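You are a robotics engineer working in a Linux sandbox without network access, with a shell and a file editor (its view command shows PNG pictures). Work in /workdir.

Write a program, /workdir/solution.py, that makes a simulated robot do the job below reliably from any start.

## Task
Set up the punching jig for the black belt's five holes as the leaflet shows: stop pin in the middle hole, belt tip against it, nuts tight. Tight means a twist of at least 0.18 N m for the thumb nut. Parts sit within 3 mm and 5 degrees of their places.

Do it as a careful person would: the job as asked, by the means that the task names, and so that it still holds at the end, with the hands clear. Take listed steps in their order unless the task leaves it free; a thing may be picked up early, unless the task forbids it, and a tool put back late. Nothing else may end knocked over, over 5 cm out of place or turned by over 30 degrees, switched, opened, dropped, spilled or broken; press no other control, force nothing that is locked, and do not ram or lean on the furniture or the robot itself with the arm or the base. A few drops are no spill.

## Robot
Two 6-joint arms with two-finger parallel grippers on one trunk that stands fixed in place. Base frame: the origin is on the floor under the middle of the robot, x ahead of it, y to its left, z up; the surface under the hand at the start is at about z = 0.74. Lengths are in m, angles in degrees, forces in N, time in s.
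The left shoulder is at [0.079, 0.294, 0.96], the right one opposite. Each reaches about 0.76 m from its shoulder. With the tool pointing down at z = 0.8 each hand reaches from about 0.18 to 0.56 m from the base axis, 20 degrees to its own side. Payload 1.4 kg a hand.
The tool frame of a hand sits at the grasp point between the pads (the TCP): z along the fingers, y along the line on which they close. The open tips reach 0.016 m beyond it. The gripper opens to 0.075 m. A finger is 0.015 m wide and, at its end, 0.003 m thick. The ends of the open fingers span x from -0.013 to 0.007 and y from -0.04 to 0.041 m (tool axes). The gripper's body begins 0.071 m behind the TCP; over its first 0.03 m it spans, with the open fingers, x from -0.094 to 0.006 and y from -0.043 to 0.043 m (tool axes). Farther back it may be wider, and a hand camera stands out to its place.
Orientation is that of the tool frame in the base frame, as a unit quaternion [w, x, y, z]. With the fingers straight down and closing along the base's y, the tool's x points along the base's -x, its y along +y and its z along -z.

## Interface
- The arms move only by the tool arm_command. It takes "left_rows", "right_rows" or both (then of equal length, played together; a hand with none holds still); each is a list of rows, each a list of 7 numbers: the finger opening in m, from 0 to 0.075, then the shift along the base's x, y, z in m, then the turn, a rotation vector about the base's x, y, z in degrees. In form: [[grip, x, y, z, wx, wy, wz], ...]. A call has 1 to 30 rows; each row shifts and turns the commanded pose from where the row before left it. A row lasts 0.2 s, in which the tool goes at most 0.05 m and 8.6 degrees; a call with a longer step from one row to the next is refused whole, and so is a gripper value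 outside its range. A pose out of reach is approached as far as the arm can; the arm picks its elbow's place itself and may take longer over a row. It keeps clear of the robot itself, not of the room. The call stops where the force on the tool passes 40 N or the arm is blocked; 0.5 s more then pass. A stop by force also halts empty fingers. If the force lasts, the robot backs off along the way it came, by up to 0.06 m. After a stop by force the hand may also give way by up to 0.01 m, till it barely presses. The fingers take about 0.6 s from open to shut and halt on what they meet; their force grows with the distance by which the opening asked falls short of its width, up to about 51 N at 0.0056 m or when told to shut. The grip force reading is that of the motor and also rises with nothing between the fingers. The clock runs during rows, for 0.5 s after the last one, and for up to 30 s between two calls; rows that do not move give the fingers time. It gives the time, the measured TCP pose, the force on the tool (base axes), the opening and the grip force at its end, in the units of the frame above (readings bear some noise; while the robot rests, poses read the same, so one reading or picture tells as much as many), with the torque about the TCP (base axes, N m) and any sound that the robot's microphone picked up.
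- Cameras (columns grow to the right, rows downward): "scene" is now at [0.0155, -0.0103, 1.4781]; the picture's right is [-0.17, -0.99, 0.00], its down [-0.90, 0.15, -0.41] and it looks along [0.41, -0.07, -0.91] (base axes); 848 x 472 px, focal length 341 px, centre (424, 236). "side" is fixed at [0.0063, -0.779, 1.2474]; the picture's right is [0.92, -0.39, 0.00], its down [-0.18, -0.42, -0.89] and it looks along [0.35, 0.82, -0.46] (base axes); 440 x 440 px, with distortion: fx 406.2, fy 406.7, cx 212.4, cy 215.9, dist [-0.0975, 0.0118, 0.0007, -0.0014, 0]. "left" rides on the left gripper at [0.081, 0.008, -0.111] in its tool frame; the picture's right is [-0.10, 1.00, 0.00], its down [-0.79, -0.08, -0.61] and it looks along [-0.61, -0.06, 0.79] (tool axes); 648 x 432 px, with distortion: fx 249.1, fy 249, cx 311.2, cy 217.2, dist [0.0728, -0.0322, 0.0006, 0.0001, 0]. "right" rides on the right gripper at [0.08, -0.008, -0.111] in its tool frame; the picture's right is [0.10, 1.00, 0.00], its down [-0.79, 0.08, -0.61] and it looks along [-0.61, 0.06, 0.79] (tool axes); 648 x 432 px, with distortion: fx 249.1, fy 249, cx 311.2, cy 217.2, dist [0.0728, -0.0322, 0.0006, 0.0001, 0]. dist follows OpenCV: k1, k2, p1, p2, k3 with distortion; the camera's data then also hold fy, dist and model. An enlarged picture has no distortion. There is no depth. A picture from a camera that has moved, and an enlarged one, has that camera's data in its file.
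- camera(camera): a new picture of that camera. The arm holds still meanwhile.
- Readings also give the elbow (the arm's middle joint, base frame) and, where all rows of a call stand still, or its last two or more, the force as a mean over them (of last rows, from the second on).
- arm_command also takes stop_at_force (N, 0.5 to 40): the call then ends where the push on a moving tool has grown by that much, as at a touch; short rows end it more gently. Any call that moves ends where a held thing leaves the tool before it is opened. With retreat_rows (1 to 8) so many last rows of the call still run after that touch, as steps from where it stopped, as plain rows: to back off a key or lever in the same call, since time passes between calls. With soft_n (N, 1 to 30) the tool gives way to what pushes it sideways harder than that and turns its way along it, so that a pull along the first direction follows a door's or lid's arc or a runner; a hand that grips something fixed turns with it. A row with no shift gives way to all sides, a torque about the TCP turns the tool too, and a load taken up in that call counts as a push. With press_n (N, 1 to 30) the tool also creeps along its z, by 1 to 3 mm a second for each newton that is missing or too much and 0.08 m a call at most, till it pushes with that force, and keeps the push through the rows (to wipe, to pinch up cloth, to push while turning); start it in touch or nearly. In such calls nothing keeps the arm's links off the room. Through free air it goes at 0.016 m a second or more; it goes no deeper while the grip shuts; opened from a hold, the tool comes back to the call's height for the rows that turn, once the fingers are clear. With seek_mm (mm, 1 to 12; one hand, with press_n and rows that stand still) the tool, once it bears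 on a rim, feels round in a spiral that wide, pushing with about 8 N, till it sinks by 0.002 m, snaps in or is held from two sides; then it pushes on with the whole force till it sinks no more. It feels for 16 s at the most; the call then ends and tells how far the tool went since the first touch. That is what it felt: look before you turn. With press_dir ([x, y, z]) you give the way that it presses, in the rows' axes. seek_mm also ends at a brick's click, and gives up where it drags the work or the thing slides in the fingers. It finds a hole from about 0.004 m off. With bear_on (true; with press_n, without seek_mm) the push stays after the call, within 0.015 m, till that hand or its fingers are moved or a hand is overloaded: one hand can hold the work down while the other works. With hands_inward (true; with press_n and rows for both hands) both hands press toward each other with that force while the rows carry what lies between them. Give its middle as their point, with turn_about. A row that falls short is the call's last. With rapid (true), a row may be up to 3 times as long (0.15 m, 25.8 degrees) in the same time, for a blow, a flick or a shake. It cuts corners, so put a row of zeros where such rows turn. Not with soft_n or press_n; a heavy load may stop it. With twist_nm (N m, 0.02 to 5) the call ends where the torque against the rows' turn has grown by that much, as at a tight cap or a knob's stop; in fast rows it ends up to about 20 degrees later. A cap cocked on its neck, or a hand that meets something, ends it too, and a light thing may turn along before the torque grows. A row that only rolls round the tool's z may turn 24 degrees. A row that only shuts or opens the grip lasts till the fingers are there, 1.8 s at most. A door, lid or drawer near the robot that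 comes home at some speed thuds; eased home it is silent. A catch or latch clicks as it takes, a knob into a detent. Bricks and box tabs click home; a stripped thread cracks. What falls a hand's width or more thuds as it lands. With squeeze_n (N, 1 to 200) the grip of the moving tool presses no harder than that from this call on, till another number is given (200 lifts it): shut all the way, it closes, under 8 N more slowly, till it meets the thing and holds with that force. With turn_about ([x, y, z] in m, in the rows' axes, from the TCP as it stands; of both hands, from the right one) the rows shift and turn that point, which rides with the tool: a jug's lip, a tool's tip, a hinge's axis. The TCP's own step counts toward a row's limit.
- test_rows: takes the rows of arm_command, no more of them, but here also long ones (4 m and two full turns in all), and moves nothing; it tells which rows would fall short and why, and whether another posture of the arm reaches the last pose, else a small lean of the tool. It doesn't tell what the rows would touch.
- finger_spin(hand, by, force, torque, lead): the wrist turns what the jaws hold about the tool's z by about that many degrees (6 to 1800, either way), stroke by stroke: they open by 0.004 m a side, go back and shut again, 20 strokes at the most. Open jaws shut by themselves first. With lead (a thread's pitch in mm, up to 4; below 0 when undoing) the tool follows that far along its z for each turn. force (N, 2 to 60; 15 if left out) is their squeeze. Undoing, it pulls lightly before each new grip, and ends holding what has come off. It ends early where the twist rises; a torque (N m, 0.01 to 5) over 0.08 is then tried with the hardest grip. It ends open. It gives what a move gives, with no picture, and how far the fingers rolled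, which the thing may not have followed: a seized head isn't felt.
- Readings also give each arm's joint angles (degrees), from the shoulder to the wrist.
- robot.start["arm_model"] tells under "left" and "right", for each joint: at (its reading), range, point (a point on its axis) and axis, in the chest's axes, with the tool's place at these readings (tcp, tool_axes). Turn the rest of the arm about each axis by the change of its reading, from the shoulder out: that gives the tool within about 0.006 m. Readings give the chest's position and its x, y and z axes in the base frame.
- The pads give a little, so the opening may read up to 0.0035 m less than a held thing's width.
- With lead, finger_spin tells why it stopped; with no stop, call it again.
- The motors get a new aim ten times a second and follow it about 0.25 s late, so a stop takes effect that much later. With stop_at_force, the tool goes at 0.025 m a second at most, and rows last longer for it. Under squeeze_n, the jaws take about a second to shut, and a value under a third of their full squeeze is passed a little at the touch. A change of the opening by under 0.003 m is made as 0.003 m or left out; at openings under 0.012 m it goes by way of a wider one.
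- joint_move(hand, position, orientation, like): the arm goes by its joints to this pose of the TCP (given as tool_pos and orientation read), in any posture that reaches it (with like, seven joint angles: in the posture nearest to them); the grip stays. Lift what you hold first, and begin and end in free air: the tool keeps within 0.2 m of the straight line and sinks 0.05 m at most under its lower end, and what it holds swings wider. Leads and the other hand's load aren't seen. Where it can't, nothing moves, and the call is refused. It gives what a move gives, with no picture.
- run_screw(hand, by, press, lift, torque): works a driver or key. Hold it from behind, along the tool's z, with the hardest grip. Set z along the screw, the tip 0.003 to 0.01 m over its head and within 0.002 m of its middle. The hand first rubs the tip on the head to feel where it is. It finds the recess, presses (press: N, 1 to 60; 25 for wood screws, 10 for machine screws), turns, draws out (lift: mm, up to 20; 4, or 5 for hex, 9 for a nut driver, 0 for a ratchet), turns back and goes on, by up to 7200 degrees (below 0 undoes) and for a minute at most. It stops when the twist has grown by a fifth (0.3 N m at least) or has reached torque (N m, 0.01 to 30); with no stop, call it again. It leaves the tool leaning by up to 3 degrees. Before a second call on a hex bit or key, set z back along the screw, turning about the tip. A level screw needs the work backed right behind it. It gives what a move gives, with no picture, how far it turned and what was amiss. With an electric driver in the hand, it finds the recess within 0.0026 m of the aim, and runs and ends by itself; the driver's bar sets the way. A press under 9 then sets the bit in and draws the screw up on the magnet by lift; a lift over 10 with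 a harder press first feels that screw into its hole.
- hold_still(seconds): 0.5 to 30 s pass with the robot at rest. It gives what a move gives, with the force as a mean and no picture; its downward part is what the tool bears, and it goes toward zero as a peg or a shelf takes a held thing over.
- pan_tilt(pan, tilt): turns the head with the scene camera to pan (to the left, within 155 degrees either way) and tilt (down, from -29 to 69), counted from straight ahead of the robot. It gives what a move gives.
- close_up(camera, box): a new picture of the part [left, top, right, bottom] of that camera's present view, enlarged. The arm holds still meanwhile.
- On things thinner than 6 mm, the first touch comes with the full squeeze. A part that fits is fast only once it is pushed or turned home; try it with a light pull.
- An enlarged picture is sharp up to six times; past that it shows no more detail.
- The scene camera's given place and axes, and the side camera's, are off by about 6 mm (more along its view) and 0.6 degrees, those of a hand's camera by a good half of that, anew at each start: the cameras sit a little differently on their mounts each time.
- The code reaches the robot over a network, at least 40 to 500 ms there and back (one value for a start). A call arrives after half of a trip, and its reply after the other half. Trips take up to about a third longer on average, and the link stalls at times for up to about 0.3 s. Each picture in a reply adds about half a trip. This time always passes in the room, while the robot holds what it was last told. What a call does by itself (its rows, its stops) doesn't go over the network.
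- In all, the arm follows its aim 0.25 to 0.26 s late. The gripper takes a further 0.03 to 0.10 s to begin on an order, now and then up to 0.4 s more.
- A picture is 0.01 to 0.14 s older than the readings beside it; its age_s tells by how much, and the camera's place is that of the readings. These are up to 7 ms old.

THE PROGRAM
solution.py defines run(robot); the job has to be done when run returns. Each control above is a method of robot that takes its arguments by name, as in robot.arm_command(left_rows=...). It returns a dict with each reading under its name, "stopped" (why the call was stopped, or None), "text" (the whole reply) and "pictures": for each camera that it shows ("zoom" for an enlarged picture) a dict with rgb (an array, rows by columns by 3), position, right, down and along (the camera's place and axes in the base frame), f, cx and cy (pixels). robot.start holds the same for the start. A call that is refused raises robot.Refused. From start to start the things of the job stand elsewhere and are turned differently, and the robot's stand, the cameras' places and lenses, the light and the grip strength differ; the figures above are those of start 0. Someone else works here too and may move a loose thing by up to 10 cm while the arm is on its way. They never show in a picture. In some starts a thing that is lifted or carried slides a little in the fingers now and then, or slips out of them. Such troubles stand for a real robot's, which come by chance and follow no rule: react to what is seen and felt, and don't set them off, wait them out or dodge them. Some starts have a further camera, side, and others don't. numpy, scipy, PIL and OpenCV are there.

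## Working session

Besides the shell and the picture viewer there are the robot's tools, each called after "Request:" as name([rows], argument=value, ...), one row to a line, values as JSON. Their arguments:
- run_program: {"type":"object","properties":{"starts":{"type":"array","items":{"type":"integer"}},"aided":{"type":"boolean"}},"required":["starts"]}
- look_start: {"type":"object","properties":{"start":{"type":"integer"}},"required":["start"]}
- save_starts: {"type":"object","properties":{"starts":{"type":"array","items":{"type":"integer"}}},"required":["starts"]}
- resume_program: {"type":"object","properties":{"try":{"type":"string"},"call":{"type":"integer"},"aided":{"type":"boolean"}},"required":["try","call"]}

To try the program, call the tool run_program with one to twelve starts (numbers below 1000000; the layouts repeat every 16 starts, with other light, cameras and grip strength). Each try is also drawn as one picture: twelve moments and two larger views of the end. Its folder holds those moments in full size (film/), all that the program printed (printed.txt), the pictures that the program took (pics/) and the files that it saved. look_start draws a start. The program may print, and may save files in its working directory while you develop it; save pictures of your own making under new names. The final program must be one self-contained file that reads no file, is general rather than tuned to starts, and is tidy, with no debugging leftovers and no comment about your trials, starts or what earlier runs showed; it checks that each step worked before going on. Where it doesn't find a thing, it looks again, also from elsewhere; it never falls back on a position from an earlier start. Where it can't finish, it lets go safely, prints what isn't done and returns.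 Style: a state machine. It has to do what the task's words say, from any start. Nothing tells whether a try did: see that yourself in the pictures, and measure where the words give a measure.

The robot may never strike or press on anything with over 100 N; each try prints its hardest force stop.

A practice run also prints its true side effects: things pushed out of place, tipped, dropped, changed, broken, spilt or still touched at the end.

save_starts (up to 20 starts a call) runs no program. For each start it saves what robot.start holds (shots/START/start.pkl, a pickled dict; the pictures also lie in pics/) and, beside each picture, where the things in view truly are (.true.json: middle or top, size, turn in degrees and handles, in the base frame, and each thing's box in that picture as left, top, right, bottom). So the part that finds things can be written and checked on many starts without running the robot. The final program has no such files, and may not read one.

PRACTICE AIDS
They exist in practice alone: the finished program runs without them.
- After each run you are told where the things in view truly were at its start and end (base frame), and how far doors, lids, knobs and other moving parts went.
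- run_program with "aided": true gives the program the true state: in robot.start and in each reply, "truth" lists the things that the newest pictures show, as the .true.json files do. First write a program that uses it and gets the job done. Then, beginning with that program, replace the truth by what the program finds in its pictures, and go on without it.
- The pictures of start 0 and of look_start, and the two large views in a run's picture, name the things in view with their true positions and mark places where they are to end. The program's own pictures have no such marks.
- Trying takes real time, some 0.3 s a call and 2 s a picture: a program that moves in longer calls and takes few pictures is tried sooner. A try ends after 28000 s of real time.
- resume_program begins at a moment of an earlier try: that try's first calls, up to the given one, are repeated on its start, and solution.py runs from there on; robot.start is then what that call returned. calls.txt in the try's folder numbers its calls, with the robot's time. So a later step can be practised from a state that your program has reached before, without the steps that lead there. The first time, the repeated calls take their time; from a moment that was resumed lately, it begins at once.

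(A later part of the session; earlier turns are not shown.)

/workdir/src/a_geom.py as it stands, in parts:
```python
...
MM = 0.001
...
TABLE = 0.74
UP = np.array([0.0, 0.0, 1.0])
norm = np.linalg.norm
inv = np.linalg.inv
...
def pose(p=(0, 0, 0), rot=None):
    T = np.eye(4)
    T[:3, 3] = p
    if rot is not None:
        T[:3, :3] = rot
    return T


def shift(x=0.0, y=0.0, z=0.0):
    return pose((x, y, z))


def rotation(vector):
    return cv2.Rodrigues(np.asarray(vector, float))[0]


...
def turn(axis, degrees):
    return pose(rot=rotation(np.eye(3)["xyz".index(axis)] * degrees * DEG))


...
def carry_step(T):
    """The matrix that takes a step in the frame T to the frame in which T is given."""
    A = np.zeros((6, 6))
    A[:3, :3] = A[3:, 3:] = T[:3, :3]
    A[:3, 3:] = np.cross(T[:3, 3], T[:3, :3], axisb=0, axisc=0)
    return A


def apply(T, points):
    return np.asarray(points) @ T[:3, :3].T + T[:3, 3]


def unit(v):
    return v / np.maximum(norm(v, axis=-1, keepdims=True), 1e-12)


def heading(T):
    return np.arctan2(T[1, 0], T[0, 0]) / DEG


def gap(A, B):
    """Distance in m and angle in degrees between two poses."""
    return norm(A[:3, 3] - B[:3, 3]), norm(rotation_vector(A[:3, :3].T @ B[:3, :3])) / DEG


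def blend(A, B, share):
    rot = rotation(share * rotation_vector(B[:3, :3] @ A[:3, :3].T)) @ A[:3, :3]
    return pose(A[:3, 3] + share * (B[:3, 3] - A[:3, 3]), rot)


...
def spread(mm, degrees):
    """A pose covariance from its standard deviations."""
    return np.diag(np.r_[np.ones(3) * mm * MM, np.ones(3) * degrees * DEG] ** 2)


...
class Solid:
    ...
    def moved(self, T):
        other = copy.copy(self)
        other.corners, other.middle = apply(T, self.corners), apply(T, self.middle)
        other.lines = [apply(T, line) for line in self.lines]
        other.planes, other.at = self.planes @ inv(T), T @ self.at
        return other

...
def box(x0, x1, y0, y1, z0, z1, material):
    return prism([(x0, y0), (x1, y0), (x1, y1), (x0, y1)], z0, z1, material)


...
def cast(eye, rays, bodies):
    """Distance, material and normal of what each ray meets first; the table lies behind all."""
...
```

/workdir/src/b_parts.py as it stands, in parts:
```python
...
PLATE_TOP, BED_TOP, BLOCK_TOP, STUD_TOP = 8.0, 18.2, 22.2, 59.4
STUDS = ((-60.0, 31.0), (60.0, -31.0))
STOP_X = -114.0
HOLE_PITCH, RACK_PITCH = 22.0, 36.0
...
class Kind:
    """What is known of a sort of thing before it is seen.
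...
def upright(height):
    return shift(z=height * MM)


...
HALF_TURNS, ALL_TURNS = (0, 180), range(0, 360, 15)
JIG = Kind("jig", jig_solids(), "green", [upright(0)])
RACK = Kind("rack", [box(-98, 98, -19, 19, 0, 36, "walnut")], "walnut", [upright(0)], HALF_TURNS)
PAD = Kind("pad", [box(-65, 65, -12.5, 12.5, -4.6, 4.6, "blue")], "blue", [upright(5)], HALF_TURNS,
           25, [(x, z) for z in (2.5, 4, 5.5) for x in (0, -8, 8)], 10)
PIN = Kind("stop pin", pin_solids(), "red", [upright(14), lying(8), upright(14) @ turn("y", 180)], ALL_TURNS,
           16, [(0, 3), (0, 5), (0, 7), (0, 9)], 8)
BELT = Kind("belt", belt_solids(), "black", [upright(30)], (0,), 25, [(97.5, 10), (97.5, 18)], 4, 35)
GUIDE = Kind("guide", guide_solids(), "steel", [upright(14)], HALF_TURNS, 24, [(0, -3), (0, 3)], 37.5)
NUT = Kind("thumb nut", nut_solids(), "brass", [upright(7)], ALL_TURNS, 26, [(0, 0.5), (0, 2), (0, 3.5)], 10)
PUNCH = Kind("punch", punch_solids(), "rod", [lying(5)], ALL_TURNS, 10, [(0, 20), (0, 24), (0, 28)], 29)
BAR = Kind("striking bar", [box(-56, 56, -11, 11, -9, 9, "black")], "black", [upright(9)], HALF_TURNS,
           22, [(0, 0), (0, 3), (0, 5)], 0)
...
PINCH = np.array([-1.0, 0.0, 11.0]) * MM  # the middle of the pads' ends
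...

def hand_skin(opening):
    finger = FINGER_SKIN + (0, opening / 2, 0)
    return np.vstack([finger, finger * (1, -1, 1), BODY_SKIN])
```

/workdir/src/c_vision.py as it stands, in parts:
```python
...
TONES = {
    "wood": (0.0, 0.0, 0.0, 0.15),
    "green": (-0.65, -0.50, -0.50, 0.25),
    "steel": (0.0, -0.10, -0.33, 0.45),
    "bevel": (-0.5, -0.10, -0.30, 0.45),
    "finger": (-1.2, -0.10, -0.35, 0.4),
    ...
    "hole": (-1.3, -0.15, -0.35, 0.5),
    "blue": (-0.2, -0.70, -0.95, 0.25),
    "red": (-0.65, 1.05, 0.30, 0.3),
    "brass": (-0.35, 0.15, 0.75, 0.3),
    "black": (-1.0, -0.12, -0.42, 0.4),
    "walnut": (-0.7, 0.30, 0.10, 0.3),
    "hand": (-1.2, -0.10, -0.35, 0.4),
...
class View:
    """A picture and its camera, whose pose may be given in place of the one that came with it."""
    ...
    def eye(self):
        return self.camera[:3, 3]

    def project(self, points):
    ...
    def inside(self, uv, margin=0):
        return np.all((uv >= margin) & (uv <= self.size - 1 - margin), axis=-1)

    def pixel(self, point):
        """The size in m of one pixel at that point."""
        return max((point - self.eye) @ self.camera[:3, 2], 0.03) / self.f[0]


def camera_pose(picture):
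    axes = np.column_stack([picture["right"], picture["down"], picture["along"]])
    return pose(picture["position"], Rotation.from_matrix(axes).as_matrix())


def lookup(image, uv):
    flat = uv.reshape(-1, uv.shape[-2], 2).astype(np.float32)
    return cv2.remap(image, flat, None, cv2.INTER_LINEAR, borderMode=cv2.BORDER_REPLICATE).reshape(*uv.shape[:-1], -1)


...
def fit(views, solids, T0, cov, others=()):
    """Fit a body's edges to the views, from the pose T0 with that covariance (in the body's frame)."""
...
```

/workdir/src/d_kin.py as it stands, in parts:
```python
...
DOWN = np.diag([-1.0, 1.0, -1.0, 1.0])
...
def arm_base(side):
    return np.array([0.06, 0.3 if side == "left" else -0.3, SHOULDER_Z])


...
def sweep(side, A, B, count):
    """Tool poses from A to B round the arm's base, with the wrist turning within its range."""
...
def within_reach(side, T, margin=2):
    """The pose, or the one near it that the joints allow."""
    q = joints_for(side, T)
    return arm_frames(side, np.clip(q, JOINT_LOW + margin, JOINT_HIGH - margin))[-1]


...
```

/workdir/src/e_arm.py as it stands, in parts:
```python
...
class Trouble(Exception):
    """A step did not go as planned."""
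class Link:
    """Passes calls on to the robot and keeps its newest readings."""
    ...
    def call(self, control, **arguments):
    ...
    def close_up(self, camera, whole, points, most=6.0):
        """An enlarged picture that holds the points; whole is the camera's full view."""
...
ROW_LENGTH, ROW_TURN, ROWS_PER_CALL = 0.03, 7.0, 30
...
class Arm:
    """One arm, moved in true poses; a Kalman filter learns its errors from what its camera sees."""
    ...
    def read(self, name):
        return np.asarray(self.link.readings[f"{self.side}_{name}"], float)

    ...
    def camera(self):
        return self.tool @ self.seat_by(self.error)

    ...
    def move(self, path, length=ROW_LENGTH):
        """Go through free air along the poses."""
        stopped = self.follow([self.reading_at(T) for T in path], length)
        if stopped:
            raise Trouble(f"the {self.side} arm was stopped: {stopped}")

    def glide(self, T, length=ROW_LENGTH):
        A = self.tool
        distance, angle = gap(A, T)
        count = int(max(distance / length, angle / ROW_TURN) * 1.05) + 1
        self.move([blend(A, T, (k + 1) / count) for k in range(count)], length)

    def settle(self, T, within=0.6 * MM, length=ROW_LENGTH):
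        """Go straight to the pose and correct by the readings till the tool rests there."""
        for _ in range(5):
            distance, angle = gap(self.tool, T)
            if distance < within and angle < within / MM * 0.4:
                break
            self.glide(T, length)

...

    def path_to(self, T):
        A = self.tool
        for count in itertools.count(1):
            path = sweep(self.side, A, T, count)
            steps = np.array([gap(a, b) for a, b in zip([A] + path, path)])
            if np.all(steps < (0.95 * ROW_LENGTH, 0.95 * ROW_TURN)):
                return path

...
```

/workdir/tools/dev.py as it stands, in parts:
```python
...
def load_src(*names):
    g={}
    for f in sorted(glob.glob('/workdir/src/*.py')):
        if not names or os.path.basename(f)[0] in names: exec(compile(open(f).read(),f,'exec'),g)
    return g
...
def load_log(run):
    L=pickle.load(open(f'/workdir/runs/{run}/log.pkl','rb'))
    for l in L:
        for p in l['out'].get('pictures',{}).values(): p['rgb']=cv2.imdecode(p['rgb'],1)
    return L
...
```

```bash
cd /workdir && cat >> src/c_vision.py <<'E'


# ---------------------------------------------------------------- searching

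def table_tone(view):
    spots = np.array([(x, y, TABLE) for x in np.arange(0.25, 0.66, 0.01) for y in np.arange(-0.6, 0.6, 0.01)])
    uv = view.project(spots)
    uv = uv[view.inside(uv)]
    tones = lookup(view.tone, uv[None])[0] if len(uv) > 30 else view.tone.reshape(-1, 3)
    return np.median(tones[tones[:, 2] >= np.percentile(tones[:, 2], 35)], axis=0)


def likeness(view, material):
    """For each pixel, from 0 to 1: that it shows the material and not the table."""
    tone = cv2.GaussianBlur(view.tone, (0, 0), 0.8) - table_tone(view)

    def chance(name):
        *mean, slack = TONES[name]
        off = (tone - np.float32(mean)) / np.float32([slack + 0.1, *[0.08 + 0.2 * norm(mean[1:])] * 2])
        return np.exp(-0.5 * (off ** 2).sum(-1))

    own = chance(material)
    return own / (own + chance("wood") + 0.05)


def silhouette(view, solids, T, corner, size):
    """The mask of a body in the part of the picture that begins at the corner."""
    mask = np.zeros(size[::-1], np.uint8)
    for solid in solids:
        uv = (view.project(apply(T, solid.corners)) - corner) * 8
        cv2.fillConvexPoly(mask, cv2.convexHull(uv.astype(np.int32)), 1, shift=3)
    return mask


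def on_table(view, uv, height):
    """The point of the table over which that pixel's ray passes at that height."""
    ray = view.camera[:3, :3] @ np.r_[(uv - view.centre) / view.f, 1]
    return view.eye + ray * (TABLE + height - view.eye[2]) / min(ray[2], -0.05) - UP * height


def match_outline(view, like, solids, T, patch):
    """Slide the body's outline over a patch of the likeness; the best score and the pose there."""
    uv = view.project(apply(T, np.vstack([solid.corners for solid in solids])))
    rim = max(2, int(4 * MM / view.pixel(T[:3, 3])))
    corner = np.floor(uv.min(0)).astype(int) - rim
    size = np.ceil(uv.max(0)).astype(int) + rim + 1 - corner
    inner = silhouette(view, solids, T, corner, size)
    ring = cv2.dilate(inner, np.ones((2 * rim + 1,) * 2, np.uint8)) - inner
    template = (inner / max(inner.sum(), 1) - ring / max(ring.sum(), 1)).astype(np.float32)
    (left, top), extent = patch[:2] - size // 2, patch[2:] + size
    area = cv2.warpAffine(like, np.float32([[1, 0, -left], [0, 1, -top]]), tuple(int(v) for v in extent))
    _, score, _, place = cv2.minMaxLoc(cv2.matchTemplate(area, template, cv2.TM_CCORR))
    middle = view.project(T[:3, 3]) + (left, top) + place - corner
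    return score, pose(on_table(view, middle, T[2, 3] - TABLE) + UP * (T[2, 3] - TABLE), T[:3, :3])


def search(view, kind, known):
    """Rough poses, with scores, at which the view may show a thing of that kind; known bodies are left out."""
    like = likeness(view, kind.colour)
    for solids, T in known:
        like *= 1 - silhouette(view, solids, T, np.zeros(2), view.size)
    solids = [solid for solid in kind.solids if solid.material == kind.colour]
    blobs = cv2.morphologyEx((like > 0.5).astype(np.uint8), cv2.MORPH_CLOSE, np.ones((3, 3), np.uint8))
    _, _, patches, middles = cv2.connectedComponentsWithStats(blobs)
    found = []
    for patch, uv in zip(patches[1:], middles[1:]):
        if patch[4] < 20:
            continue
        for rest in kind.rests:
            spot = on_table(view, uv, rest[2, 3])
            if not (0.1 < spot[0] < 0.8 and abs(spot[1]) < 0.75):
                continue
            if not 0.15 < patch[4] / max(silhouette(view, solids, pose(spot) @ rest, np.zeros(2), view.size).sum(), 1) < 6:
                continue
            yaws = (np.arange(0, 360, 15) if abs(rest[2, 2]) < 0.5 else [0]) if kind.round \
                else np.arange(0, 360 / len(kind.turns), 5)
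            tried = [match_outline(view, like, solids, pose(spot) @ turn("z", yaw) @ rest, patch[:4]) for yaw in yaws]
            scores = np.array([score for score, _ in tried])
            peaks = (scores >= np.roll(scores, 1)) & (scores >= np.roll(scores, -1)) & (scores > 0.8 * scores.max())
            found += [tried[k] for k in np.flatnonzero(peaks) if scores[k] > 0.2]
    return sorted(found, key=lambda guess: -guess[0])


def world_spread(T, mm, degrees):
    """The covariance, in the body's frame, of doubts given along the base's axes."""
    A = carry_step(pose(rot=T[:3, :3].T))
    return A @ spread(np.asarray(mm), np.asarray(degrees)) @ A.T
E
cat > /tmp/det.py <<'E'
import sys,time; sys.path.insert(0,'/workdir/tools')
from dev import *
g=load_src(); globals().update(g)
np.set_printoptions(precision=2,suppress=True,linewidth=170)
NAMES={'punching pad':PAD,'stop pin':PIN,'pointed belt blank':BELT,'punch guide':GUIDE,'striking bar':BAR,'thumb nut':NUT}
def truth(s):
    seen={}
    for f in glob.glob(f'/workdir/shots/{s%16}/pics/*.true.json'):
        for x in json.load(open(f))['things']: seen[(x['name'],tuple(x['centre']))]=x
    return list(seen.values())
STAT={}
for s in (0,1,6,7,10,11,13,15):
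    V=[View(p) for l in load_log(f'008_start{s}') for c,p in l['out']['pictures'].items() if c=='zoom']
    tr=truth(s); t0=time.time()
    G=search(V[1],JIG,[]); F=[fit([V[1]],JIG.solids,T,world_spread(T,[5,5,8],[.7,.7,4])) for sc,T in G[:4]]
    j=max(F,key=lambda f:f.quality); J=shift(*j.pose[:2,3],TABLE)@turn('z',heading(j.pose))
    print(s,'jig',[round(x[0],2) for x in G],[round(f.quality,2) for f in F],j.pose[:3,3]*1000,heading(J))
    for v in V: v.camera=J@inv(j.pose)@v.camera
    known=[(JIG.solids,J),([box(-100,165,-440,440,820,885,'hand')],np.eye(4))]
    for kind in (RACK,PAD,PIN,BELT,GUIDE,NUT,BAR):
        t0=time.time(); out=[]
        G=[(sc,T,v) for v in (V[0],V[2]) for sc,T in search(v,kind,known)]; G.sort(key=lambda x:-x[0]); t1=time.time()-t0
        for sc,T,v in G[:7]:
            f=fit([v],kind.solids,T,world_spread(T,[3,3,1.5],[.3,.3,4]),known)
            d=min([norm(np.array(x['centre'])-f.pose[:3,3]) for x in tr if NAMES.get(x['name']) is kind]+[.999])
            out.append('%.2f/%.2f@%d'%(sc,f.quality,d*1000))
            if (d<0.03 or kind is RACK) and f.quality>0.6:
                P=apply(f.pose,kind.skin); uv=v.project(P); uv=uv[v.inside(uv)]; rays=unit(np.c_[(uv-v.centre)/v.f,np.ones(len(uv))]@v.camera[:3,:3].T)
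                m=cast(v.eye,rays,[(kind.solids,f.pose)])[1]; er=cv2.erode(silhouette(v,kind.solids,f.pose,np.zeros(2),v.size),np.ones((3,3),np.uint8)); ok=er[uv[:,1].astype(int),uv[:,0].astype(int)]>0
                t=lookup(v.tone,uv[None])[0]-table_tone(v)
                STAT.setdefault(kind.name,[]).append(t[(m==kind.colour)&ok])
                if kind is RACK and len(known)==2: known.append((RACK.solids,f.pose))
        print('  ',kind.name,len(G),'%.1fs'%t1,*out)
for k,v in STAT.items(): v=np.vstack(v); print(k,np.median(v,0),v.std(0))
E
python3 /tmp/det.py
```

```text
0 jig [0.66, 0.65, 0.37, 0.37, 0.37, 0.37, 0.29, 0.29] [np.float64(0.9), np.float64(0.54), np.float64(0.08), np.float64(0.12)] [393.39 -24.75 733.2 ] -90.132102608966
   rack 2 0.3s 0.72/0.91@999 0.22/0.24@999
   pad 1 0.2s 0.78/0.91@5
   stop pin 14 0.2s 0.79/0.47@6 0.77/0.90@4 0.73/0.79@13 0.73/0.63@7 0.45/0.35@881 0.44/0.51@884 0.44/0.37@882
   belt 28 4.1s 0.61/0.93@3 0.38/0.42@79 0.38/0.47@91 0.37/0.29@401 0.33/0.40@389 0.31/0.20@744 0.27/0.49@888
   guide 14 1.2s 0.58/0.85@5 0.43/0.24@291 0.41/0.25@302 0.39/0.13@391 0.35/0.11@876 0.33/0.09@991 0.27/0.20@249
   thumb nut 10 0.1s 0.74/0.60@3 0.73/0.62@5 0.53/0.41@290 0.50/0.51@621 0.44/0.46@248 0.43/0.56@680 0.43/0.53@807
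   striking bar 19 1.5s 0.77/0.90@6 0.65/0.61@332 0.63/0.62@309 0.45/0.49@853 0.44/0.43@586 0.42/0.65@310 0.41/0.05@648
1 jig [0.68, 0.66, 0.38, 0.38, 0.3, 0.3] [np.float64(0.92), np.float64(0.41), np.float64(0.12), np.float64(0.11)] [441.31 -16.08 739.43] -89.34428857494889
   rack 2 0.6s 0.74/0.93@999 0.24/0.23@999
   pad 1 0.2s 0.79/0.87@10
   stop pin 14 0.2s 0.73/0.70@8 0.72/0.85@3 0.58/0.58@14 0.58/0.44@9 0.46/0.57@906 0.44/0.43@902 0.44/0.57@781
   belt 27 3.3s 0.60/0.92@6 0.53/0.64@32 0.52/0.53@31 0.36/0.35@394 0.33/0.30@387 0.28/0.50@320 0.27/0.54@316
   guide 21 1.5s 0.60/0.77@6 0.43/0.12@469 0.40/0.30@243 0.39/0.27@242 0.37/0.31@488 0.33/0.12@937 0.32/0.19@832
   thumb nut 10 0.1s 0.74/0.64@4 0.73/0.56@3 0.53/0.42@393 0.52/0.54@690 0.47/0.45@334 0.43/0.55@872 0.43/0.58@749
   striking bar 17 1.3s 0.76/0.89@9 0.66/0.58@342 0.63/0.58@361 0.45/0.54@923 0.43/0.48@517 0.34/0.31@896 0.34/0.53@336
6 jig [0.66, 0.64, 0.39, 0.39, 0.39, 0.39, 0.32, 0.31] [np.float64(0.89), np.float64(0.38), np.float64(0.11), np.float64(0.13)] [389.89 -77.69 744.94] -89.8368185022391
   rack 2 0.4s 0.74/0.92@999 0.22/0.25@999
   pad 1 0.2s 0.83/0.88@8
   stop pin 20 0.2s 0.77/0.45@9 0.75/0.90@9 0.74/0.68@10 0.73/0.62@14 0.46/0.41@782 0.45/0.34@785 0.45/0.54@789
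   belt 28 4.3s 0.67/0.88@10 0.35/0.86@10 0.33/0.14@613 0.32/0.15@565 0.32/0.33@317 0.31/0.23@313 0.29/0.30@654
   guide 18 1.7s 0.55/0.86@10 0.41/0.09@451 0.39/0.23@359 0.38/0.45@484 0.37/0.21@843 0.33/0.26@398 0.32/0.19@947
   thumb nut 11 0.1s 0.72/0.59@8 0.72/0.66@8 0.53/0.41@267 0.51/0.51@703 0.47/0.46@184 0.45/0.59@892 0.43/0.54@877
   striking bar 27 2.0s 0.79/0.93@10 0.64/0.65@381 0.43/0.41@551 0.43/0.15@991 0.43/0.52@889 0.43/0.41@278 0.42/0.49@292
7 jig [0.68, 0.66, 0.39, 0.39, 0.32, 0.32, 0.25, 0.25] [np.float64(0.89), np.float64(0.39), np.float64(0.08), np.float64(0.07)] [396.01  26.84 742.13] -89.93850296880576
   rack 2 0.7s 0.77/0.92@999 0.20/0.17@999
   pad 3 0.5s 0.79/0.98@3 0.32/0.39@916 0.29/0.21@915
   stop pin 14 0.4s 0.71/0.59@12 0.70/0.78@4 0.57/0.57@10 0.56/0.53@11 0.45/0.38@828 0.44/0.54@824 0.44/0.55@833
   belt 24 4.7s 0.65/0.93@2 0.42/0.89@1 0.40/0.48@517 0.37/0.60@800 0.35/0.59@751 0.34/0.22@656 0.33/0.30@522
   guide 12 1.4s 0.53/0.83@4 0.41/0.20@247 0.41/0.15@375 0.40/0.28@598 0.38/0.31@342 0.37/0.11@920 0.33/0.10@999
   thumb nut 8 0.2s 0.73/0.63@2 0.73/0.56@2 0.52/0.55@675 0.51/0.40@290 0.42/0.39@212 0.41/0.55@860 0.40/0.57@735
   striking bar 19 1.1s 0.82/0.96@4 0.65/0.58@414 0.54/0.70@500 0.44/0.54@999 0.43/0.13@477 0.37/0.55@432 0.36/0.05@491
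10 jig [0.67, 0.64, 0.46, 0.46, 0.35, 0.35, 0.26, 0.26] [np.float64(0.9), np.float64(0.53), np.float64(0.11), np.float64(0.22)] [ 408.56 -118.88  745.8 ] -89.73465050638885
   rack 3 0.4s 0.70/0.88@999 0.23/0.17@999 0.21/0.27@999
   pad 1 0.2s 0.79/0.91@11
   stop pin 17 0.2s 0.83/0.49@17 0.81/0.89@14 0.77/0.67@17 0.76/0.71@23 0.43/0.56@935 0.42/0.35@939 0.42/0.40@931
   belt 21 3.4s 0.68/0.95@17 0.39/0.46@729 0.34/0.30@729 0.28/0.49@323 0.28/0.47@570 0.27/0.43@999 0.26/0.16@999
   guide 23 1.7s 0.54/0.86@12 0.44/0.85@12 0.39/0.44@489 0.35/0.07@575 0.33/0.32@520 0.33/0.12@748 0.33/0.35@466
   thumb nut 10 0.1s 0.73/0.60@14 0.53/0.43@289 0.47/0.37@212 0.46/0.55@622 0.45/0.56@797 0.42/0.59@678 0.35/0.42@14
   striking bar 17 1.1s 0.81/0.99@10 0.70/0.68@748 0.45/0.46@431 0.40/0.40@362 0.35/0.14@413 0.35/0.29@472 0.35/0.29@279
11 jig [0.68, 0.67, 0.37, 0.37, 0.3, 0.29] [np.float64(0.9), np.float64(0.54), np.float64(0.07), np.float64(0.09)] [444.26 -24.03 730.85] -89.75634755318124
   rack 4 0.5s 0.73/0.96@999 0.25/0.23@999 0.21/0.31@999 0.20/0.17@999
   pad 2 0.3s 0.75/0.89@4 0.35/0.89@4
   stop pin 19 0.4s 0.69/0.86@3 0.68/0.69@11 0.63/0.66@8 0.63/0.36@10 0.62/0.77@6 0.62/0.42@9 0.57/0.40@7
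   belt 32 4.7s 0.65/0.93@3 0.54/0.66@18 0.50/0.53@22 0.30/0.13@707 0.28/0.51@316 0.27/0.32@317 0.27/0.28@317
   guide 15 1.5s 0.54/0.85@5 0.40/0.46@550 0.39/0.11@451 0.39/0.28@223 0.38/0.15@823 0.36/0.29@191 0.34/0.17@978
   thumb nut 10 0.1s 0.74/0.60@2 0.71/0.56@4 0.52/0.45@396 0.50/0.49@686 0.47/0.37@332 0.43/0.55@750 0.43/0.57@875
   striking bar 19 1.6s 0.75/0.95@5 0.62/0.48@298 0.59/0.52@357 0.45/0.53@961 0.43/0.10@557 0.42/0.46@475 0.36/0.42@908
13 jig [0.69, 0.66, 0.44, 0.44, 0.32, 0.32, 0.23, 0.22] [np.float64(0.91), np.float64(0.54), np.float64(0.19), np.float64(0.16)] [ 493.77 -117.3   737.26] -89.75596651376053
   rack 4 0.7s 0.69/0.93@999 0.27/0.34@999 0.24/0.20@999 0.20/0.23@999
   pad 1 0.1s 0.75/0.90@3
   stop pin 15 0.1s 0.73/0.47@4 0.72/0.84@3 0.71/0.70@10 0.70/0.56@6 0.43/0.61@920 0.42/0.39@915 0.42/0.64@912
   belt 33 4.6s 0.68/0.93@4 0.59/0.16@184 0.58/0.24@180 0.52/0.19@232 0.49/0.15@249 0.32/0.18@791 0.30/0.50@355
   guide 21 3.1s 0.56/0.80@3 0.46/0.37@361 0.41/0.20@568 0.40/0.27@605 0.38/0.11@740 0.36/0.28@217 0.36/0.23@181
   thumb nut 9 0.1s 0.74/0.60@2 0.74/0.62@3 0.52/0.49@495 0.50/0.42@315 0.44/0.55@554 0.43/0.43@298 0.42/0.58@679
   striking bar 20 1.0s 0.77/0.93@3 0.68/0.40@396 0.66/0.34@401 0.64/0.49@307 0.58/0.42@308 0.43/0.46@544 0.43/0.19@740
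15 jig [0.66, 0.64, 0.44, 0.43] [np.float64(0.91), np.float64(0.55), np.float64(0.12), np.float64(0.13)] [494.3  -63.57 745.22] -89.82555965119491
   rack 2 0.7s 0.66/0.95@999 0.23/0.26@999
   pad 2 0.4s 0.75/0.93@7 0.32/0.37@63
   stop pin 15 0.4s 0.80/0.50@5 0.78/0.91@6 0.75/0.70@8 0.73/0.65@10 0.43/0.60@833 0.43/0.32@704 0.43/0.37@830
   belt 30 6.3s 0.63/0.91@6 0.56/0.40@505 0.55/0.40@487 0.54/0.13@115 0.54/0.19@112 0.39/0.28@479 0.34/0.54@769
   guide 18 1.6s 0.58/0.90@5 0.52/0.28@388 0.50/0.24@368 0.45/0.22@495 0.38/0.22@607 0.37/0.25@291 0.34/0.16@824
   thumb nut 9 0.1s 0.72/0.63@6 0.71/0.61@6 0.52/0.45@344 0.49/0.44@311 0.48/0.52@593 0.46/0.51@782 0.45/0.56@657
   striking bar 21 1.6s 0.74/0.96@7 0.67/0.52@457 0.61/0.44@452 0.60/0.22@494 0.59/0.07@520 0.57/0.86@390 0.53/0.72@389
rack [-0.74  0.19  0.18] [0.32 0.06 0.11]
pad [-0.17 -0.58 -0.84] [0.34 0.09 0.1 ]
stop pin [-0.77  0.87  0.4 ] [0.34 0.26 0.15]
belt [-0.8  -0.08 -0.26] [0.45 0.04 0.11]
guide [ 0.26 -0.09 -0.26] [0.48 0.03 0.09]
thumb nut [-0.34  0.11  0.57] [0.3  0.05 0.25]
striking bar [-0.86 -0.12 -0.34] [0.22 0.05 0.13]
```

```bash
cd /workdir && python3 - <<'E'
s=open('src/c_vision.py').read()
for k,v in {'"blue": (-0.2, -0.70, -0.95, 0.25)':'"blue": (-0.15, -0.62, -0.88, 0.25)','"red": (-0.65, 1.05, 0.30, 0.3)':'"red": (-0.7, 1.0, 0.38, 0.3)','"brass": (-0.35, 0.15, 0.75, 0.3)':'"brass": (-0.3, 0.13, 0.66, 0.3)','"black": (-1.0, -0.12, -0.42, 0.4)':'"black": (-0.9, -0.11, -0.34, 0.4)','"walnut": (-0.7, 0.30, 0.10, 0.3)':'"walnut": (-0.7, 0.22, 0.17, 0.3)','"steel": (0.0, -0.10, -0.33, 0.45)':'"steel": (0.1, -0.10, -0.30, 0.45)'}.items():
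    assert k in s; s=s.replace(k,v)
open('src/c_vision.py','w').write(s)
s=open('src/b_parts.py').read()
s=s.replace('''PAD = Kind(''','''HOLDER = Kind("holder", [box(-26, 26, -18, 18, 0, 15, "walnut")], "walnut", [upright(0)], HALF_TURNS)
PAD = Kind(''')
s=s.replace('''def hand_skin(opening):''','''def hand_skin(opening):''')
s+='''

TRUNK = [box(-100, 166, -440, 440, 820, 880, "hand")]  # the slab that the arms stand on, in the base frame
'''
open('src/b_parts.py','w').write(s)
s=open('src/a_geom.py').read()
s=s.replace('''def rotation(vector):''','''def raised(T, height):
    return shift(z=height) @ T


def rotation(vector):''')
open('src/a_geom.py','w').write(s)
E
cat > src/f_bench.py <<'E'


# ---------------------------------------------------------------- the bench

class Thing:
    """A part of the job. seat: its place in the jig's frame. pose: where it was last seen, if anywhere."""

    def __init__(self, kind, x, y, z):
        self.kind, self.seat = kind, shift(x * MM, y * MM, z * MM)
        self.pose = None
        self.placed = False
        self.tries = 0

    @property
    def body(self):
        return self.kind.solids, self.pose


def things_in_order():
    guide_top = BLOCK_TOP + 28
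    belt_top = BED_TOP + 3.4
    return [Thing(PAD, 0, 0, PLATE_TOP + 5),
            Thing(PIN, STOP_X, 0, BED_TOP + 6),
            Thing(BELT, STOP_X + 8 + 126, 0, BED_TOP + 30),
            Thing(GUIDE, 0, 0, guide_top - 14),
            *(Thing(NUT, x, y, guide_top + 7) for x, y in STUDS),
            *(Thing(PUNCH, HOLE_PITCH * k, 0, belt_top + 36) for k in range(-2, 3)),
            Thing(BAR, 0, 0, belt_top + 72 + 9)]


class Relief:
    """The height of all that stands on the table, on a grid of 1 mm."""

    CORNER, SHAPE = np.array([-0.1, -0.9]), (1000, 1800)
    TIGHT, ROOMY = 1, 6

    def __init__(self, clutter, bodies):
        self.height = cv2.resize(clutter, self.SHAPE[::-1], interpolation=cv2.INTER_NEAREST)
        for solids, T in bodies:
            for solid in solids:
                if not solid.flat:
                    self.add(solid.moved(T))
        self.widened = {side: cv2.dilate(self.height, cv2.getStructuringElement(cv2.MORPH_ELLIPSE, (2 * side + 1,) * 2))
                        for side in (self.TIGHT, self.ROOMY)}

    def cells(self, points):
        return np.clip(((points[:, :2] - self.CORNER) / MM + 0.5).astype(int), 0, np.array(self.SHAPE) - 1).T

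    def add(self, solid):
        i, j = self.cells(solid.corners)
        area = np.s_[i.min():i.max() + 1, j.min():j.max() + 1]
        x, y = np.mgrid[area] * MM + self.CORNER[:, None, None]
        top, bottom = np.full(x.shape, 9.0), np.zeros(x.shape)
        for a, b, c, d in solid.planes:
            z = -(a * x + b * y + d) / (c if abs(c) > 1e-6 else 1e-6)
            top, bottom = (top, np.maximum(bottom, z)) if c < -1e-6 else (np.minimum(top, z), bottom)
        self.height[area] = np.maximum(self.height[area], np.where(top >= bottom, top, 0))

    def room(self, points, side):
        """How far the points could sink before one came within `side` mm of something."""
        return (points[:, 2] - self.widened[side][tuple(self.cells(points))]).min()


def clutter_in(view, known):
    """Heights, on a grid of 4 mm, of whatever the view shows beside the table and the known bodies."""
    tone = cv2.GaussianBlur(view.tone, (0, 0), 0.7) - table_tone(view)
    other = ((np.abs(tone[..., 1]) > 0.1) | (np.abs(tone[..., 2]) > 0.16)).astype(np.uint8)
    for solids, T in known:
        other &= 1 - cv2.dilate(silhouette(view, solids, T, np.zeros(2), view.size), np.ones((7, 7), np.uint8))
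    other = cv2.morphologyEx(other, cv2.MORPH_OPEN, np.ones((3, 3), np.uint8))
    other = cv2.morphologyEx(other, cv2.MORPH_CLOSE, np.ones((7, 7), np.uint8))
    x, y = (np.indices(np.array(Relief.SHAPE) // 4) + 0.5) * 4 * MM + Relief.CORNER[:, None, None]
    height = np.zeros(x.shape, np.float32)
    alive = np.flatnonzero((x > 0.21) & ((np.abs(y) < 0.55) | (x > 0.36)))
    for z in np.arange(0.005, 0.3, 0.01):
        uv = np.clip(view.project(np.c_[x.flat[alive], y.flat[alive], np.full(len(alive), TABLE + z)]), 0, view.size - 1)
        alive = alive[other[uv[:, 1].round().astype(int), uv[:, 0].round().astype(int)] > 0]
        height.flat[alive] = z
    return TABLE + np.where(height > 0.08, height, 0.02 * (height > 0)).astype(np.float32)


def at_rest(kind, T):
    """The pose made level if it is nearly one in which the thing rests; a round thing gets a level y."""
    for rest in kind.rests:
        across = np.cross(T[:3, 2], UP)
        if kind.round and norm(across) > 0.2:
            T = pose(T[:3, 3], np.c_[np.cross(-unit(across), T[:3, 2]), -unit(across), T[:3, 2]])
        level = pose(T[:3, 3]) @ turn("z", heading(T @ inv(rest))) @ pose(rot=rest[:3, :3])
        if gap(level, T)[1] < 4:
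            return level
    return T


class Bench:
    """Where everything is, as the scene camera shows it."""

    def __init__(self, link):
        self.link = link
        self.things = things_in_order()
        self.jig = None
        self.furniture = {}
        self.trunk = np.eye(4)
        self.correction = np.eye(4)
        self.whole, self.tiles, self.clutter = None, [], None

    def goal(self, thing):
        return self.jig @ thing.seat

    def assembly(self, but=None):
        """The jig with what has been put on it, in the jig's frame."""
        return JIG.solids + [solid.moved(inv(self.jig) @ thing.pose) for thing in self.things
                             if thing.placed and thing is not but for solid in thing.kind.solids]

    def loose_bodies(self, but=None):
        return [(kind.solids, T) for kind, T in self.furniture.items()] + [(TRUNK, self.trunk)] + [
            thing.body for thing in self.things if thing.pose is not None and not thing.placed and thing is not but]

    def bodies(self, but=None):
        return self.loose_bodies(but) + ([] if self.jig is None else [(self.assembly(but), self.jig)])

    def relief(self, but=None):
        return Relief(self.clutter, self.bodies(but))

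    def view_of(self, picture):
        return View(picture, camera_pose(picture) @ self.correction)

    def look(self, points, most=5.0):
        return self.view_of(self.link.close_up("scene", self.whole, points, most))

    def take_pictures(self):
        self.whole = self.view_of(self.link.call("camera", camera="scene")["pictures"]["scene"])
        self.tiles = [self.look([(x, y + side, TABLE) for x in (0.13, 0.72) for side in (-0.2, 0.2)])
                      for y in (0.27, -0.3)]

    def find(self, kind, but=None, height=1.5):
        """The best fit of a thing of that kind that isn't known yet, or None."""
        known = self.bodies(but)
        guesses = sorted((guess for tile in self.tiles for guess in search(tile, kind, known)), key=lambda g: -g[0])
        best, best_worth, view = None, 0.36, None
        for score, T in guesses[:10]:
            if score < best_worth:
                break
            corners = apply(T, kind.skin)
            if view is None or not view.inside(view.project(corners), 12).all():
                view = self.look(np.vstack([corners + 0.012, corners - 0.012]))
            found = fit([view], kind.solids, T, world_spread(T, (3, 3, height), (0.5, 0.5, 4)), known)
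            if score * found.quality > best_worth:
                best, best_worth = found, score * found.quality
        return best

    def find_jig(self):
        """The jig lies flat on the table, which also tells how the camera is off."""
        found = self.find(JIG, height=8)
        if found is None:
            raise Trouble("the jig is not to be seen")
        self.jig = shift(*found.pose[:2, 3], TABLE) @ turn("z", heading(found.pose))
        self.correction = inv(self.whole.camera) @ self.jig @ inv(found.pose) @ self.whole.camera
        for view in [self.whole] + self.tiles:
            view.camera = view.camera @ self.correction

    def find_furniture(self):
        for kind in (RACK, HOLDER):
            found = self.find(kind)
            if found is not None:
                self.furniture[kind] = at_rest(kind, found.pose)
        if RACK not in self.furniture:
            raise Trouble("the rack is not to be seen")
        holes = [self.furniture[RACK] @ shift(RACK_PITCH * k * MM, 0, 42 * MM) for k in range(-2, 3)]
        holes.sort(key=lambda T: gap(T, self.jig)[0])
        for thing, T in zip((thing for thing in self.things if thing.kind is PUNCH), holes):
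            thing.pose = T

    def still_there(self, thing):
        tile = min(self.tiles, key=lambda tile: norm(tile.project(thing.pose[:3, 3]) - tile.centre))
        found = fit([tile], thing.kind.solids, thing.pose, world_spread(thing.pose, (2, 2, 1), (0.3, 0.3, 1)),
                    self.bodies(thing))
        return found.quality > 0.5

    def survey(self):
        """Bring the places of the loose things up to date."""
        loose = [thing for thing in self.things if not thing.placed]
        for thing in loose:
            if thing.pose is not None and thing.kind is not PUNCH and not self.still_there(thing):
                thing.pose = None
        for thing in loose:
            if thing.pose is None:
                found = self.find(thing.kind)
                thing.pose = found and at_rest(thing.kind, found.pose)
        self.clutter = clutter_in(self.whole, self.bodies())
E
cat > src/g_plan.py <<'E'


# ---------------------------------------------------------------- planning

# grip: the tool's pose in the thing's frame. source, target: the thing's pose, turned to suit that grip.
Transfer = namedtuple("Transfer", "arm grip source opening target final")
Option = namedtuple("Option", "worth arm grip pose opening")
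TILTS = (0, -10, 10, -20, 20, -30, 30, 38, 45, -38, -45, -52, 52, 60)
LETTING_GO = 5 * MM


def grips_for(kind):
    """(cost, grip) of all the ways to hold a thing. A tilt below zero lowers the fingers' heels."""
    flips = (0,) if len(kind.turns) > 1 else (0, 180)
    return [(0.12 * rank + 0.02 * abs(tilt), pose(pinch) @ turn("z", flip) @ DOWN @ turn("y", -tilt) @ pose(-PINCH))
            for rank, pinch in enumerate(kind.pinches) for flip in flips for tilt in TILTS]


def rate(arm, T, rise, relief, skins):
    """(worth, opening) of working with the tool at T and up to `rise` above it, or None if it can't be."""
    if T[2, 2] > -0.4 or abs(T[2, 1]) > 0.35:
        return None
    margin = arm.margin(T)
    if margin < 3 or (margin := min(margin, arm.margin(raised(T, rise)))) < 3:
        return None
    for rank, (opening, skin) in enumerate(skins):
        points = apply(T, skin)
        if relief.room(points, Relief.TIGHT) > 1.2 * MM:
            roomy = relief.room(points, Relief.ROOMY) > 1.2 * MM
            return 0.05 * min(margin, 15) + 0.5 * roomy - 0.3 * rank, opening
    return None


def options_at(kind, T, rise, relief, extras, candidates):
    """For each (arm, grip), the best turn of the thing at T for it, or None."""
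    skins = [(kind.width + extra, hand_skin(kind.width + extra)) for extra in extras]
    found = []
    for arm, grip in candidates:
        rated = ((rate(arm, T @ turned @ grip, rise, relief, skins), T @ turned) for turned in kind.turns)
        found.append(max((Option(rating[0], arm, grip, turned, rating[1]) for rating, turned in rated if rating),
                         key=lambda option: option.worth, default=None))
    return found


def free_spots(kind, rest, relief):
    """Poses in which the thing can be laid down within both arms' reach."""
    for x, y, yaw in itertools.product(np.arange(0.26, 0.5, 0.05), np.arange(-0.3, 0.31, 0.05),
                                       range(0, 360 if abs(rest[2, 2]) < 0.5 else 360 // len(kind.turns), 30)):
        T = shift(x, y, TABLE) @ turn("z", yaw) @ rest
        points = apply(T, kind.skin[::3])
        if all(relief.room(points + (a, b, 0), Relief.ROOMY) > -MM for a in (-0.01, 0.01) for b in (-0.01, 0.01)):
            yield T


def plan_transfer(arms, thing, goal, relief):
    """The best way to take the thing to its goal, or else to a spot from which it can be taken there."""
    kind = thing.kind
    costs, candidates = zip(*((cost, (arm, grip)) for arm in arms for cost, grip in grips_for(kind)))

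    def picks(T, among):
        return options_at(kind, T, 0.04, relief, (14 * MM, 7 * MM), among)

    def places(T, among, entry=0.0):
        return options_at(kind, T, entry + 0.015, relief, (LETTING_GO,), among)

    def best_pair(firsts, seconds, pair_costs):
        return max(((a.worth + b.worth - cost, a, b) for a, b, cost in zip(firsts, seconds, pair_costs) if a and b),
                   key=lambda pair: pair[0], default=None)

    def shortlist(options):
        ranked = sorted(((o.worth - cost, k) for k, (o, cost) in enumerate(zip(options, costs)) if o), reverse=True)
        return [[values[k] for _, k in ranked[:8]] for values in (options, candidates, costs)]

    starts, ends = picks(thing.pose, candidates), places(goal, candidates, kind.entry)
    direct = best_pair(starts, ends, costs)
    if direct:
        _, a, b = direct
        return Transfer(a.arm, a.grip, a.pose, a.opening, b.pose, True)

    (starts, first, first_costs), (ends, second, second_costs) = shortlist(starts), shortlist(ends)
    rest = min(kind.rests, key=lambda rest: abs(rest[2, 2] - thing.pose[2, 2]))
    best, best_worth = None, -np.inf
    for spot in free_spots(kind, rest, relief) if starts and ends else ():
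        down = best_pair(starts, places(spot, first), first_costs)
        up = down and best_pair(picks(spot, second), ends, second_costs)
        if up and down[0] + up[0] > best_worth:
            _, a, b = down
            best, best_worth = Transfer(a.arm, a.grip, a.pose, a.opening, b.pose, False), down[0] + up[0]
    if best is None:
        raise Trouble(f"no way was found to take the {kind.name} to its place")
    return best


def route(arm, goal, skin, relief):
    """Legs (up, across, down) from the tool's pose to the goal, on which the skin keeps clear."""
    start = arm.tool

    def above(T, level):
        T = raised(T, max(level - T[2, 3], 0))
        return within_reach(arm.side, shift(max(0.24 - T[0, 3], 0) * (abs(T[1, 3]) < 0.5)) @ T, 4)

    def drawn_in(T):
        out = T[:3, 3] - arm_base(arm.side)
        return within_reach(arm.side, shift(*out[:2] * min(0.33 / norm(out[:2]) - 1, 0)) @ T, 4)

    best, best_room = None, -np.inf
    for rise, inward in itertools.product(np.arange(0, 0.14, 0.015), (False, True)):
        level = max(start[2, 3], goal[2, 3]) + rise
        stops = [above(start, level), above(goal, level)]
        stops[1:1] = [drawn_in(T) for T in stops] if inward else []
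        across = [within_reach(arm.side, T) for A, B in zip(stops, stops[1:]) for T in swing(arm.side, A, B)]
        dense = [blend(A, B, share) for A, B in zip([stops[0]] + across, across) for share in (0, 0.33, 0.67, 1)]
        room = min(relief.room(apply(T, skin), Relief.ROOMY) for T in dense)
        if room > best_room:
            best, best_room = (stops[0], across), room
        if room > 0.014:
            break
    if best_room < 0.002:
        raise Trouble(f"the {arm.side} arm has no clear way")
    return best


def travel(arm, goal, skin, relief):
    top, across = route(arm, goal, skin, relief)
    if gap(arm.tool, top)[0] > 2 * MM:
        arm.glide(top, 0.02)
    arm.move(across)
    arm.settle(within_reach(arm.side, goal), 2 * MM, 0.02)
E
python3 - <<'E'
s=open('/workdir/src/e_arm.py').read()
i=s.index('    def path_to(self, T):')
s=s[:i]+'''    def parking_pose(self):
        s = 1 if self.side == "left" else -1
        return shift(0.14, 0.55 * s, 0.98) @ turn("z", 60 * s) @ DOWN


def swing(side, A, B):
    """The sweep from A to B in steps of one row."""
    for count in itertools.count(1):
        path = sweep(side, A, B, count)
        steps = np.array([gap(a, b) for a, b in zip([A] + path, path)])
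        if np.all(steps < (0.95 * ROW_LENGTH, 0.95 * ROW_TURN)):
            return path
'''
open('/workdir/src/e_arm.py','w').write(s)
E
cat > /tmp/plan.py <<'E'
import sys,time; sys.path.insert(0,'/workdir/tools')
from dev import *
g=load_src(); globals().update(g)
np.set_printoptions(precision=3,suppress=True,linewidth=170)
NAMES={'punching pad':PAD,'stop pin':PIN,'pointed belt blank':BELT,'punch guide':GUIDE,'striking bar':BAR,'thumb nut':NUT,'drive punch':PUNCH}
def truth(s):
    seen={}
    for f in glob.glob(f'/workdir/shots/{s%16}/pics/*.true.json'):
        for x in json.load(open(f))['things']: seen[(x['name'],tuple(x['centre']))]=x
    return list(seen.values())
def setup(s):
    class R: start=pickle.load(open(f'/workdir/shots/{s}/start.pkl','rb'))
    link=Link(R); arms=[Arm(link,h) for h in('left','right')]; b=Bench(link); tr=truth(s)
    pu=sorted([x['centre'] for x in tr if x['name']=='drive punch'],key=lambda c:-c[1]); c=pu[2]
    b.jig=shift(c[0]-0.075,c[1]+0.284,TABLE)@turn('z',-90); b.furniture={RACK:shift(c[0],c[1],TABLE)@turn('z',-90),HOLDER:shift(c[0]-0.09,c[1]+0.049,TABLE)@turn('z',-90)}
    tr.sort(key=lambda x:-x['centre'][1])
    for t in b.things:
        x=next((x for x in tr if NAMES.get(x['name']) is t.kind),None)
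        if x is None: print('missing',t.kind.name); continue
        tr.remove(x); t.pose=pose(x['centre'])@turn('z',x['yaw'])
        if x['tilt']: t.pose=t.pose@turn('z',90)@turn('y',90)
    b.clutter=np.full((250,450),TABLE,np.float32); i=int((b.jig[0,3]+0.175+0.1)/0.004); j=int((b.jig[1,3]+0.9)/0.004); b.clutter[i:,j-48:j+48]=1.04
    return arms,b
if __name__=='__main__':
  for s in map(int,sys.argv[1:]):
    arms,b=setup(s); out=[]; t0=time.time()
    for t in b.things:
        try:
          for k in range(3):
            if t.pose is None: break
            p=plan_transfer(arms,t,b.goal(t),b.relief(t)); tilt=np.degrees(np.arctan2(-p.grip[2,0],-p.grip[2,2]))
            out.append('%s:%s%+.0f/m%.0f,%.0f%s'%(t.kind.name[-5:],p.arm.side[0],tilt,p.arm.margin(p.source@p.grip),p.arm.margin(p.target@p.grip),'' if p.final else '*RELAY'))
            t.pose=p.target
            if p.final: break
        except Trouble as e: out.append('FAIL '+t.kind.name)
        t.pose=b.goal(t); t.placed=True
    print(s,'%.0fs'%(time.time()-t0),*out,flush=True)
E
python3 /tmp/plan.py 0 1 2 3 4 5 6 7 > /tmp/o1 & python3 /tmp/plan.py 8 9 10 11 12 13 14 15 > /tmp/o2; wait; cat /tmp/o1 /tmp/o2
```

```text
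0 9s pad:l-0/m44,30 p pin:r-0/m26,20 belt:r-20/m36,25 guide:l-0/m18,25 b nut:r+10/m30,20 b nut:r-0/m17,28 punch:r-0/m24,18 punch:r-0/m29,21 punch:r-0/m34,23 punch:r-0/m36,25 punch:r-0/m35,28 g bar:l+30/m51,51
1 9s pad:l+10/m22,34 FAIL stop pin belt:r-0/m44,34 guide:l+10/m20,30 b nut:r-10/m16,14 b nut:r-0/m31,16 punch:r-10/m28,15 punch:r-0/m28,21 punch:r-0/m28,23 punch:r-0/m27,26 punch:r-0/m26,16 g bar:l+10/m49,16
2 11s pad:r+10/m35,49 p pin:r-0/m21,27 belt:r-0/m21,32 guide:l+30/m20,31 b nut:r-0/m17,21 b nut:r-0/m30,22 punch:r-0/m35,21 punch:r-0/m33,24 punch:r-0/m30,28 punch:r-0/m26,16 punch:r-0/m24,20 g bar:l+30/m17,20
3 9s pad:l+30/m46,32 p pin:r-0/m29,25 belt:r-0/m20,24 guide:r+10/m40,44 b nut:r-0/m39,17 b nut:r-0/m26,30 punch:r-0/m28,17 punch:r-0/m26,20 punch:r-0/m24,23 punch:r-0/m24,26 punch:r-0/m22,29 FAIL striking bar
4 13s pad:l-0/m44,30 p pin:l-0/m30,42 belt:r-0/m39,41 guide:l-0/m27,25 b nut:r-30/m37,24 b nut:r-0/m41,28 punch:r-0/m24,18 punch:r-0/m29,21 punch:r-0/m34,23 punch:r-0/m36,25 punch:r-0/m35,28 g bar:l-0/m27,13
5 11s pad:l+10/m40,34 p pin:r-0/m39,16 belt:r-0/m23,43 guide:l+10/m32,31 b nut:r-0/m18,24 b nut:r-0/m30,20 punch:r-0/m31,24 punch:r-0/m36,26 punch:r-0/m36,29 punch:r-0/m34,16 punch:r-0/m32,19 g bar:l+10/m50,18
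6 13s pad:l+10/m45,34 p pin:r+45/m45,31 belt:r-0/m45,15 guide:l+10/m21,31 b nut:r-0/m16,24 b nut:r-0/m45,20 punch:r-0/m31,24 punch:r-0/m36,26 punch:r-0/m36,29 punch:r-0/m34,16 punch:r-0/m32,19 g bar:l+10/m53,18
7 11s pad:l+10/m56,49 FAIL stop pin belt:r-0/m38,36 guide:l-0/m12,34 b nut:l-0/m12,32 b nut:r-0/m28,22 punch:r-10/m21,17 punch:r-0/m22,16 punch:r-0/m27,18 punch:r-0/m32,20 punch:r-0/m37,22 g bar:l-0/m26,22
8 9s pad:l+30/m24,58 p pin:r+20/m20,21 belt:r-0/m27,34 guide:l+10/m41,30 b nut:r-10/m31,14 b nut:r-0/m53,16 punch:r-10/m28,15 punch:r-0/m28,21 punch:r-0/m28,23 punch:r-0/m27,26 punch:r-0/m26,16 g bar:l+10/m25,16
9 9s pad:l+10/m55,32 p pin:l-0/m31,35 belt:r-0/m44,34 guide:l+10/m18,30 b nut:r-10/m18,14 b nut:r-0/m23,16 punch:r-10/m28,15 punch:r-0/m28,21 punch:r-0/m28,23 punch:r-0/m27,26 punch:r-0/m26,16 g bar:l+10/m38,16
10 11s pad:l+20/m54,34 p pin:r-0/m44,21 belt:r-0/m22,44 guide:r-0/m46,44 b nut:r-30/m31,25 b nut:r-0/m17,28 punch:r-0/m36,29 punch:r-0/m35,17 punch:r-0/m33,20 punch:r-0/m31,24 punch:r-0/m28,27 g bar:l+20/m60,22
11 10s pad:l-0/m18,16 FAIL stop pin belt:r-0/m45,34 guide:l+10/m20,30 b nut:r-10/m18,14 b nut:r-0/m40,16 punch:r-10/m28,15 punch:r-0/m28,21 punch:r-0/m28,23 punch:r-0/m27,26 punch:r-0/m26,16 g bar:l+10/m54,16
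12 11s pad:l+10/m34,32 p pin:r+20/m21,21 belt:r-0/m49,34 guide:l+10/m25,30 b nut:r-10/m45,14 b nut:r-0/m22,16 punch:r-10/m28,15 punch:r-0/m28,21 punch:r-0/m28,23 punch:r-0/m27,26 punch:r-0/m26,16 g bar:l+45/m60,48
13 9s pad:l+38/m42,18 p pin:r-10/m35,16 belt:r-0/m26,32 guide:r+10/m39,35 b nut:r+20/m49,20 b nut:r-0/m16,16 punch:r-10/m16,23 punch:r-0/m9,22 punch:r+20/m27,34 punch:r+20/m26,34 punch:r+20/m27,34 g bar:l+45/m25,25
14 13s pad:l-0/m23,30 p pin:r-0/m15,20 belt:r-0/m37,41 guide:l-0/m36,25 b nut:r-0/m25,19 b nut:r-30/m30,31 punch:r-0/m24,18 punch:r-0/m29,21 punch:r-0/m34,23 punch:r-0/m36,25 punch:r-0/m35,28 g bar:l+10/m52,27
15 9s pad:l+38/m36,39 p pin:r+20/m40,21 belt:r-0/m19,18 guide:r+30/m27,48 b nut:r+20/m32,24 b nut:r-0/m36,25 punch:r-10/m22,18 punch:r-10/m18,20 punch:r-10/m14,23 punch:r+20/m27,33 punch:r-20/m22,15 g bar:l+38/m34,30
```

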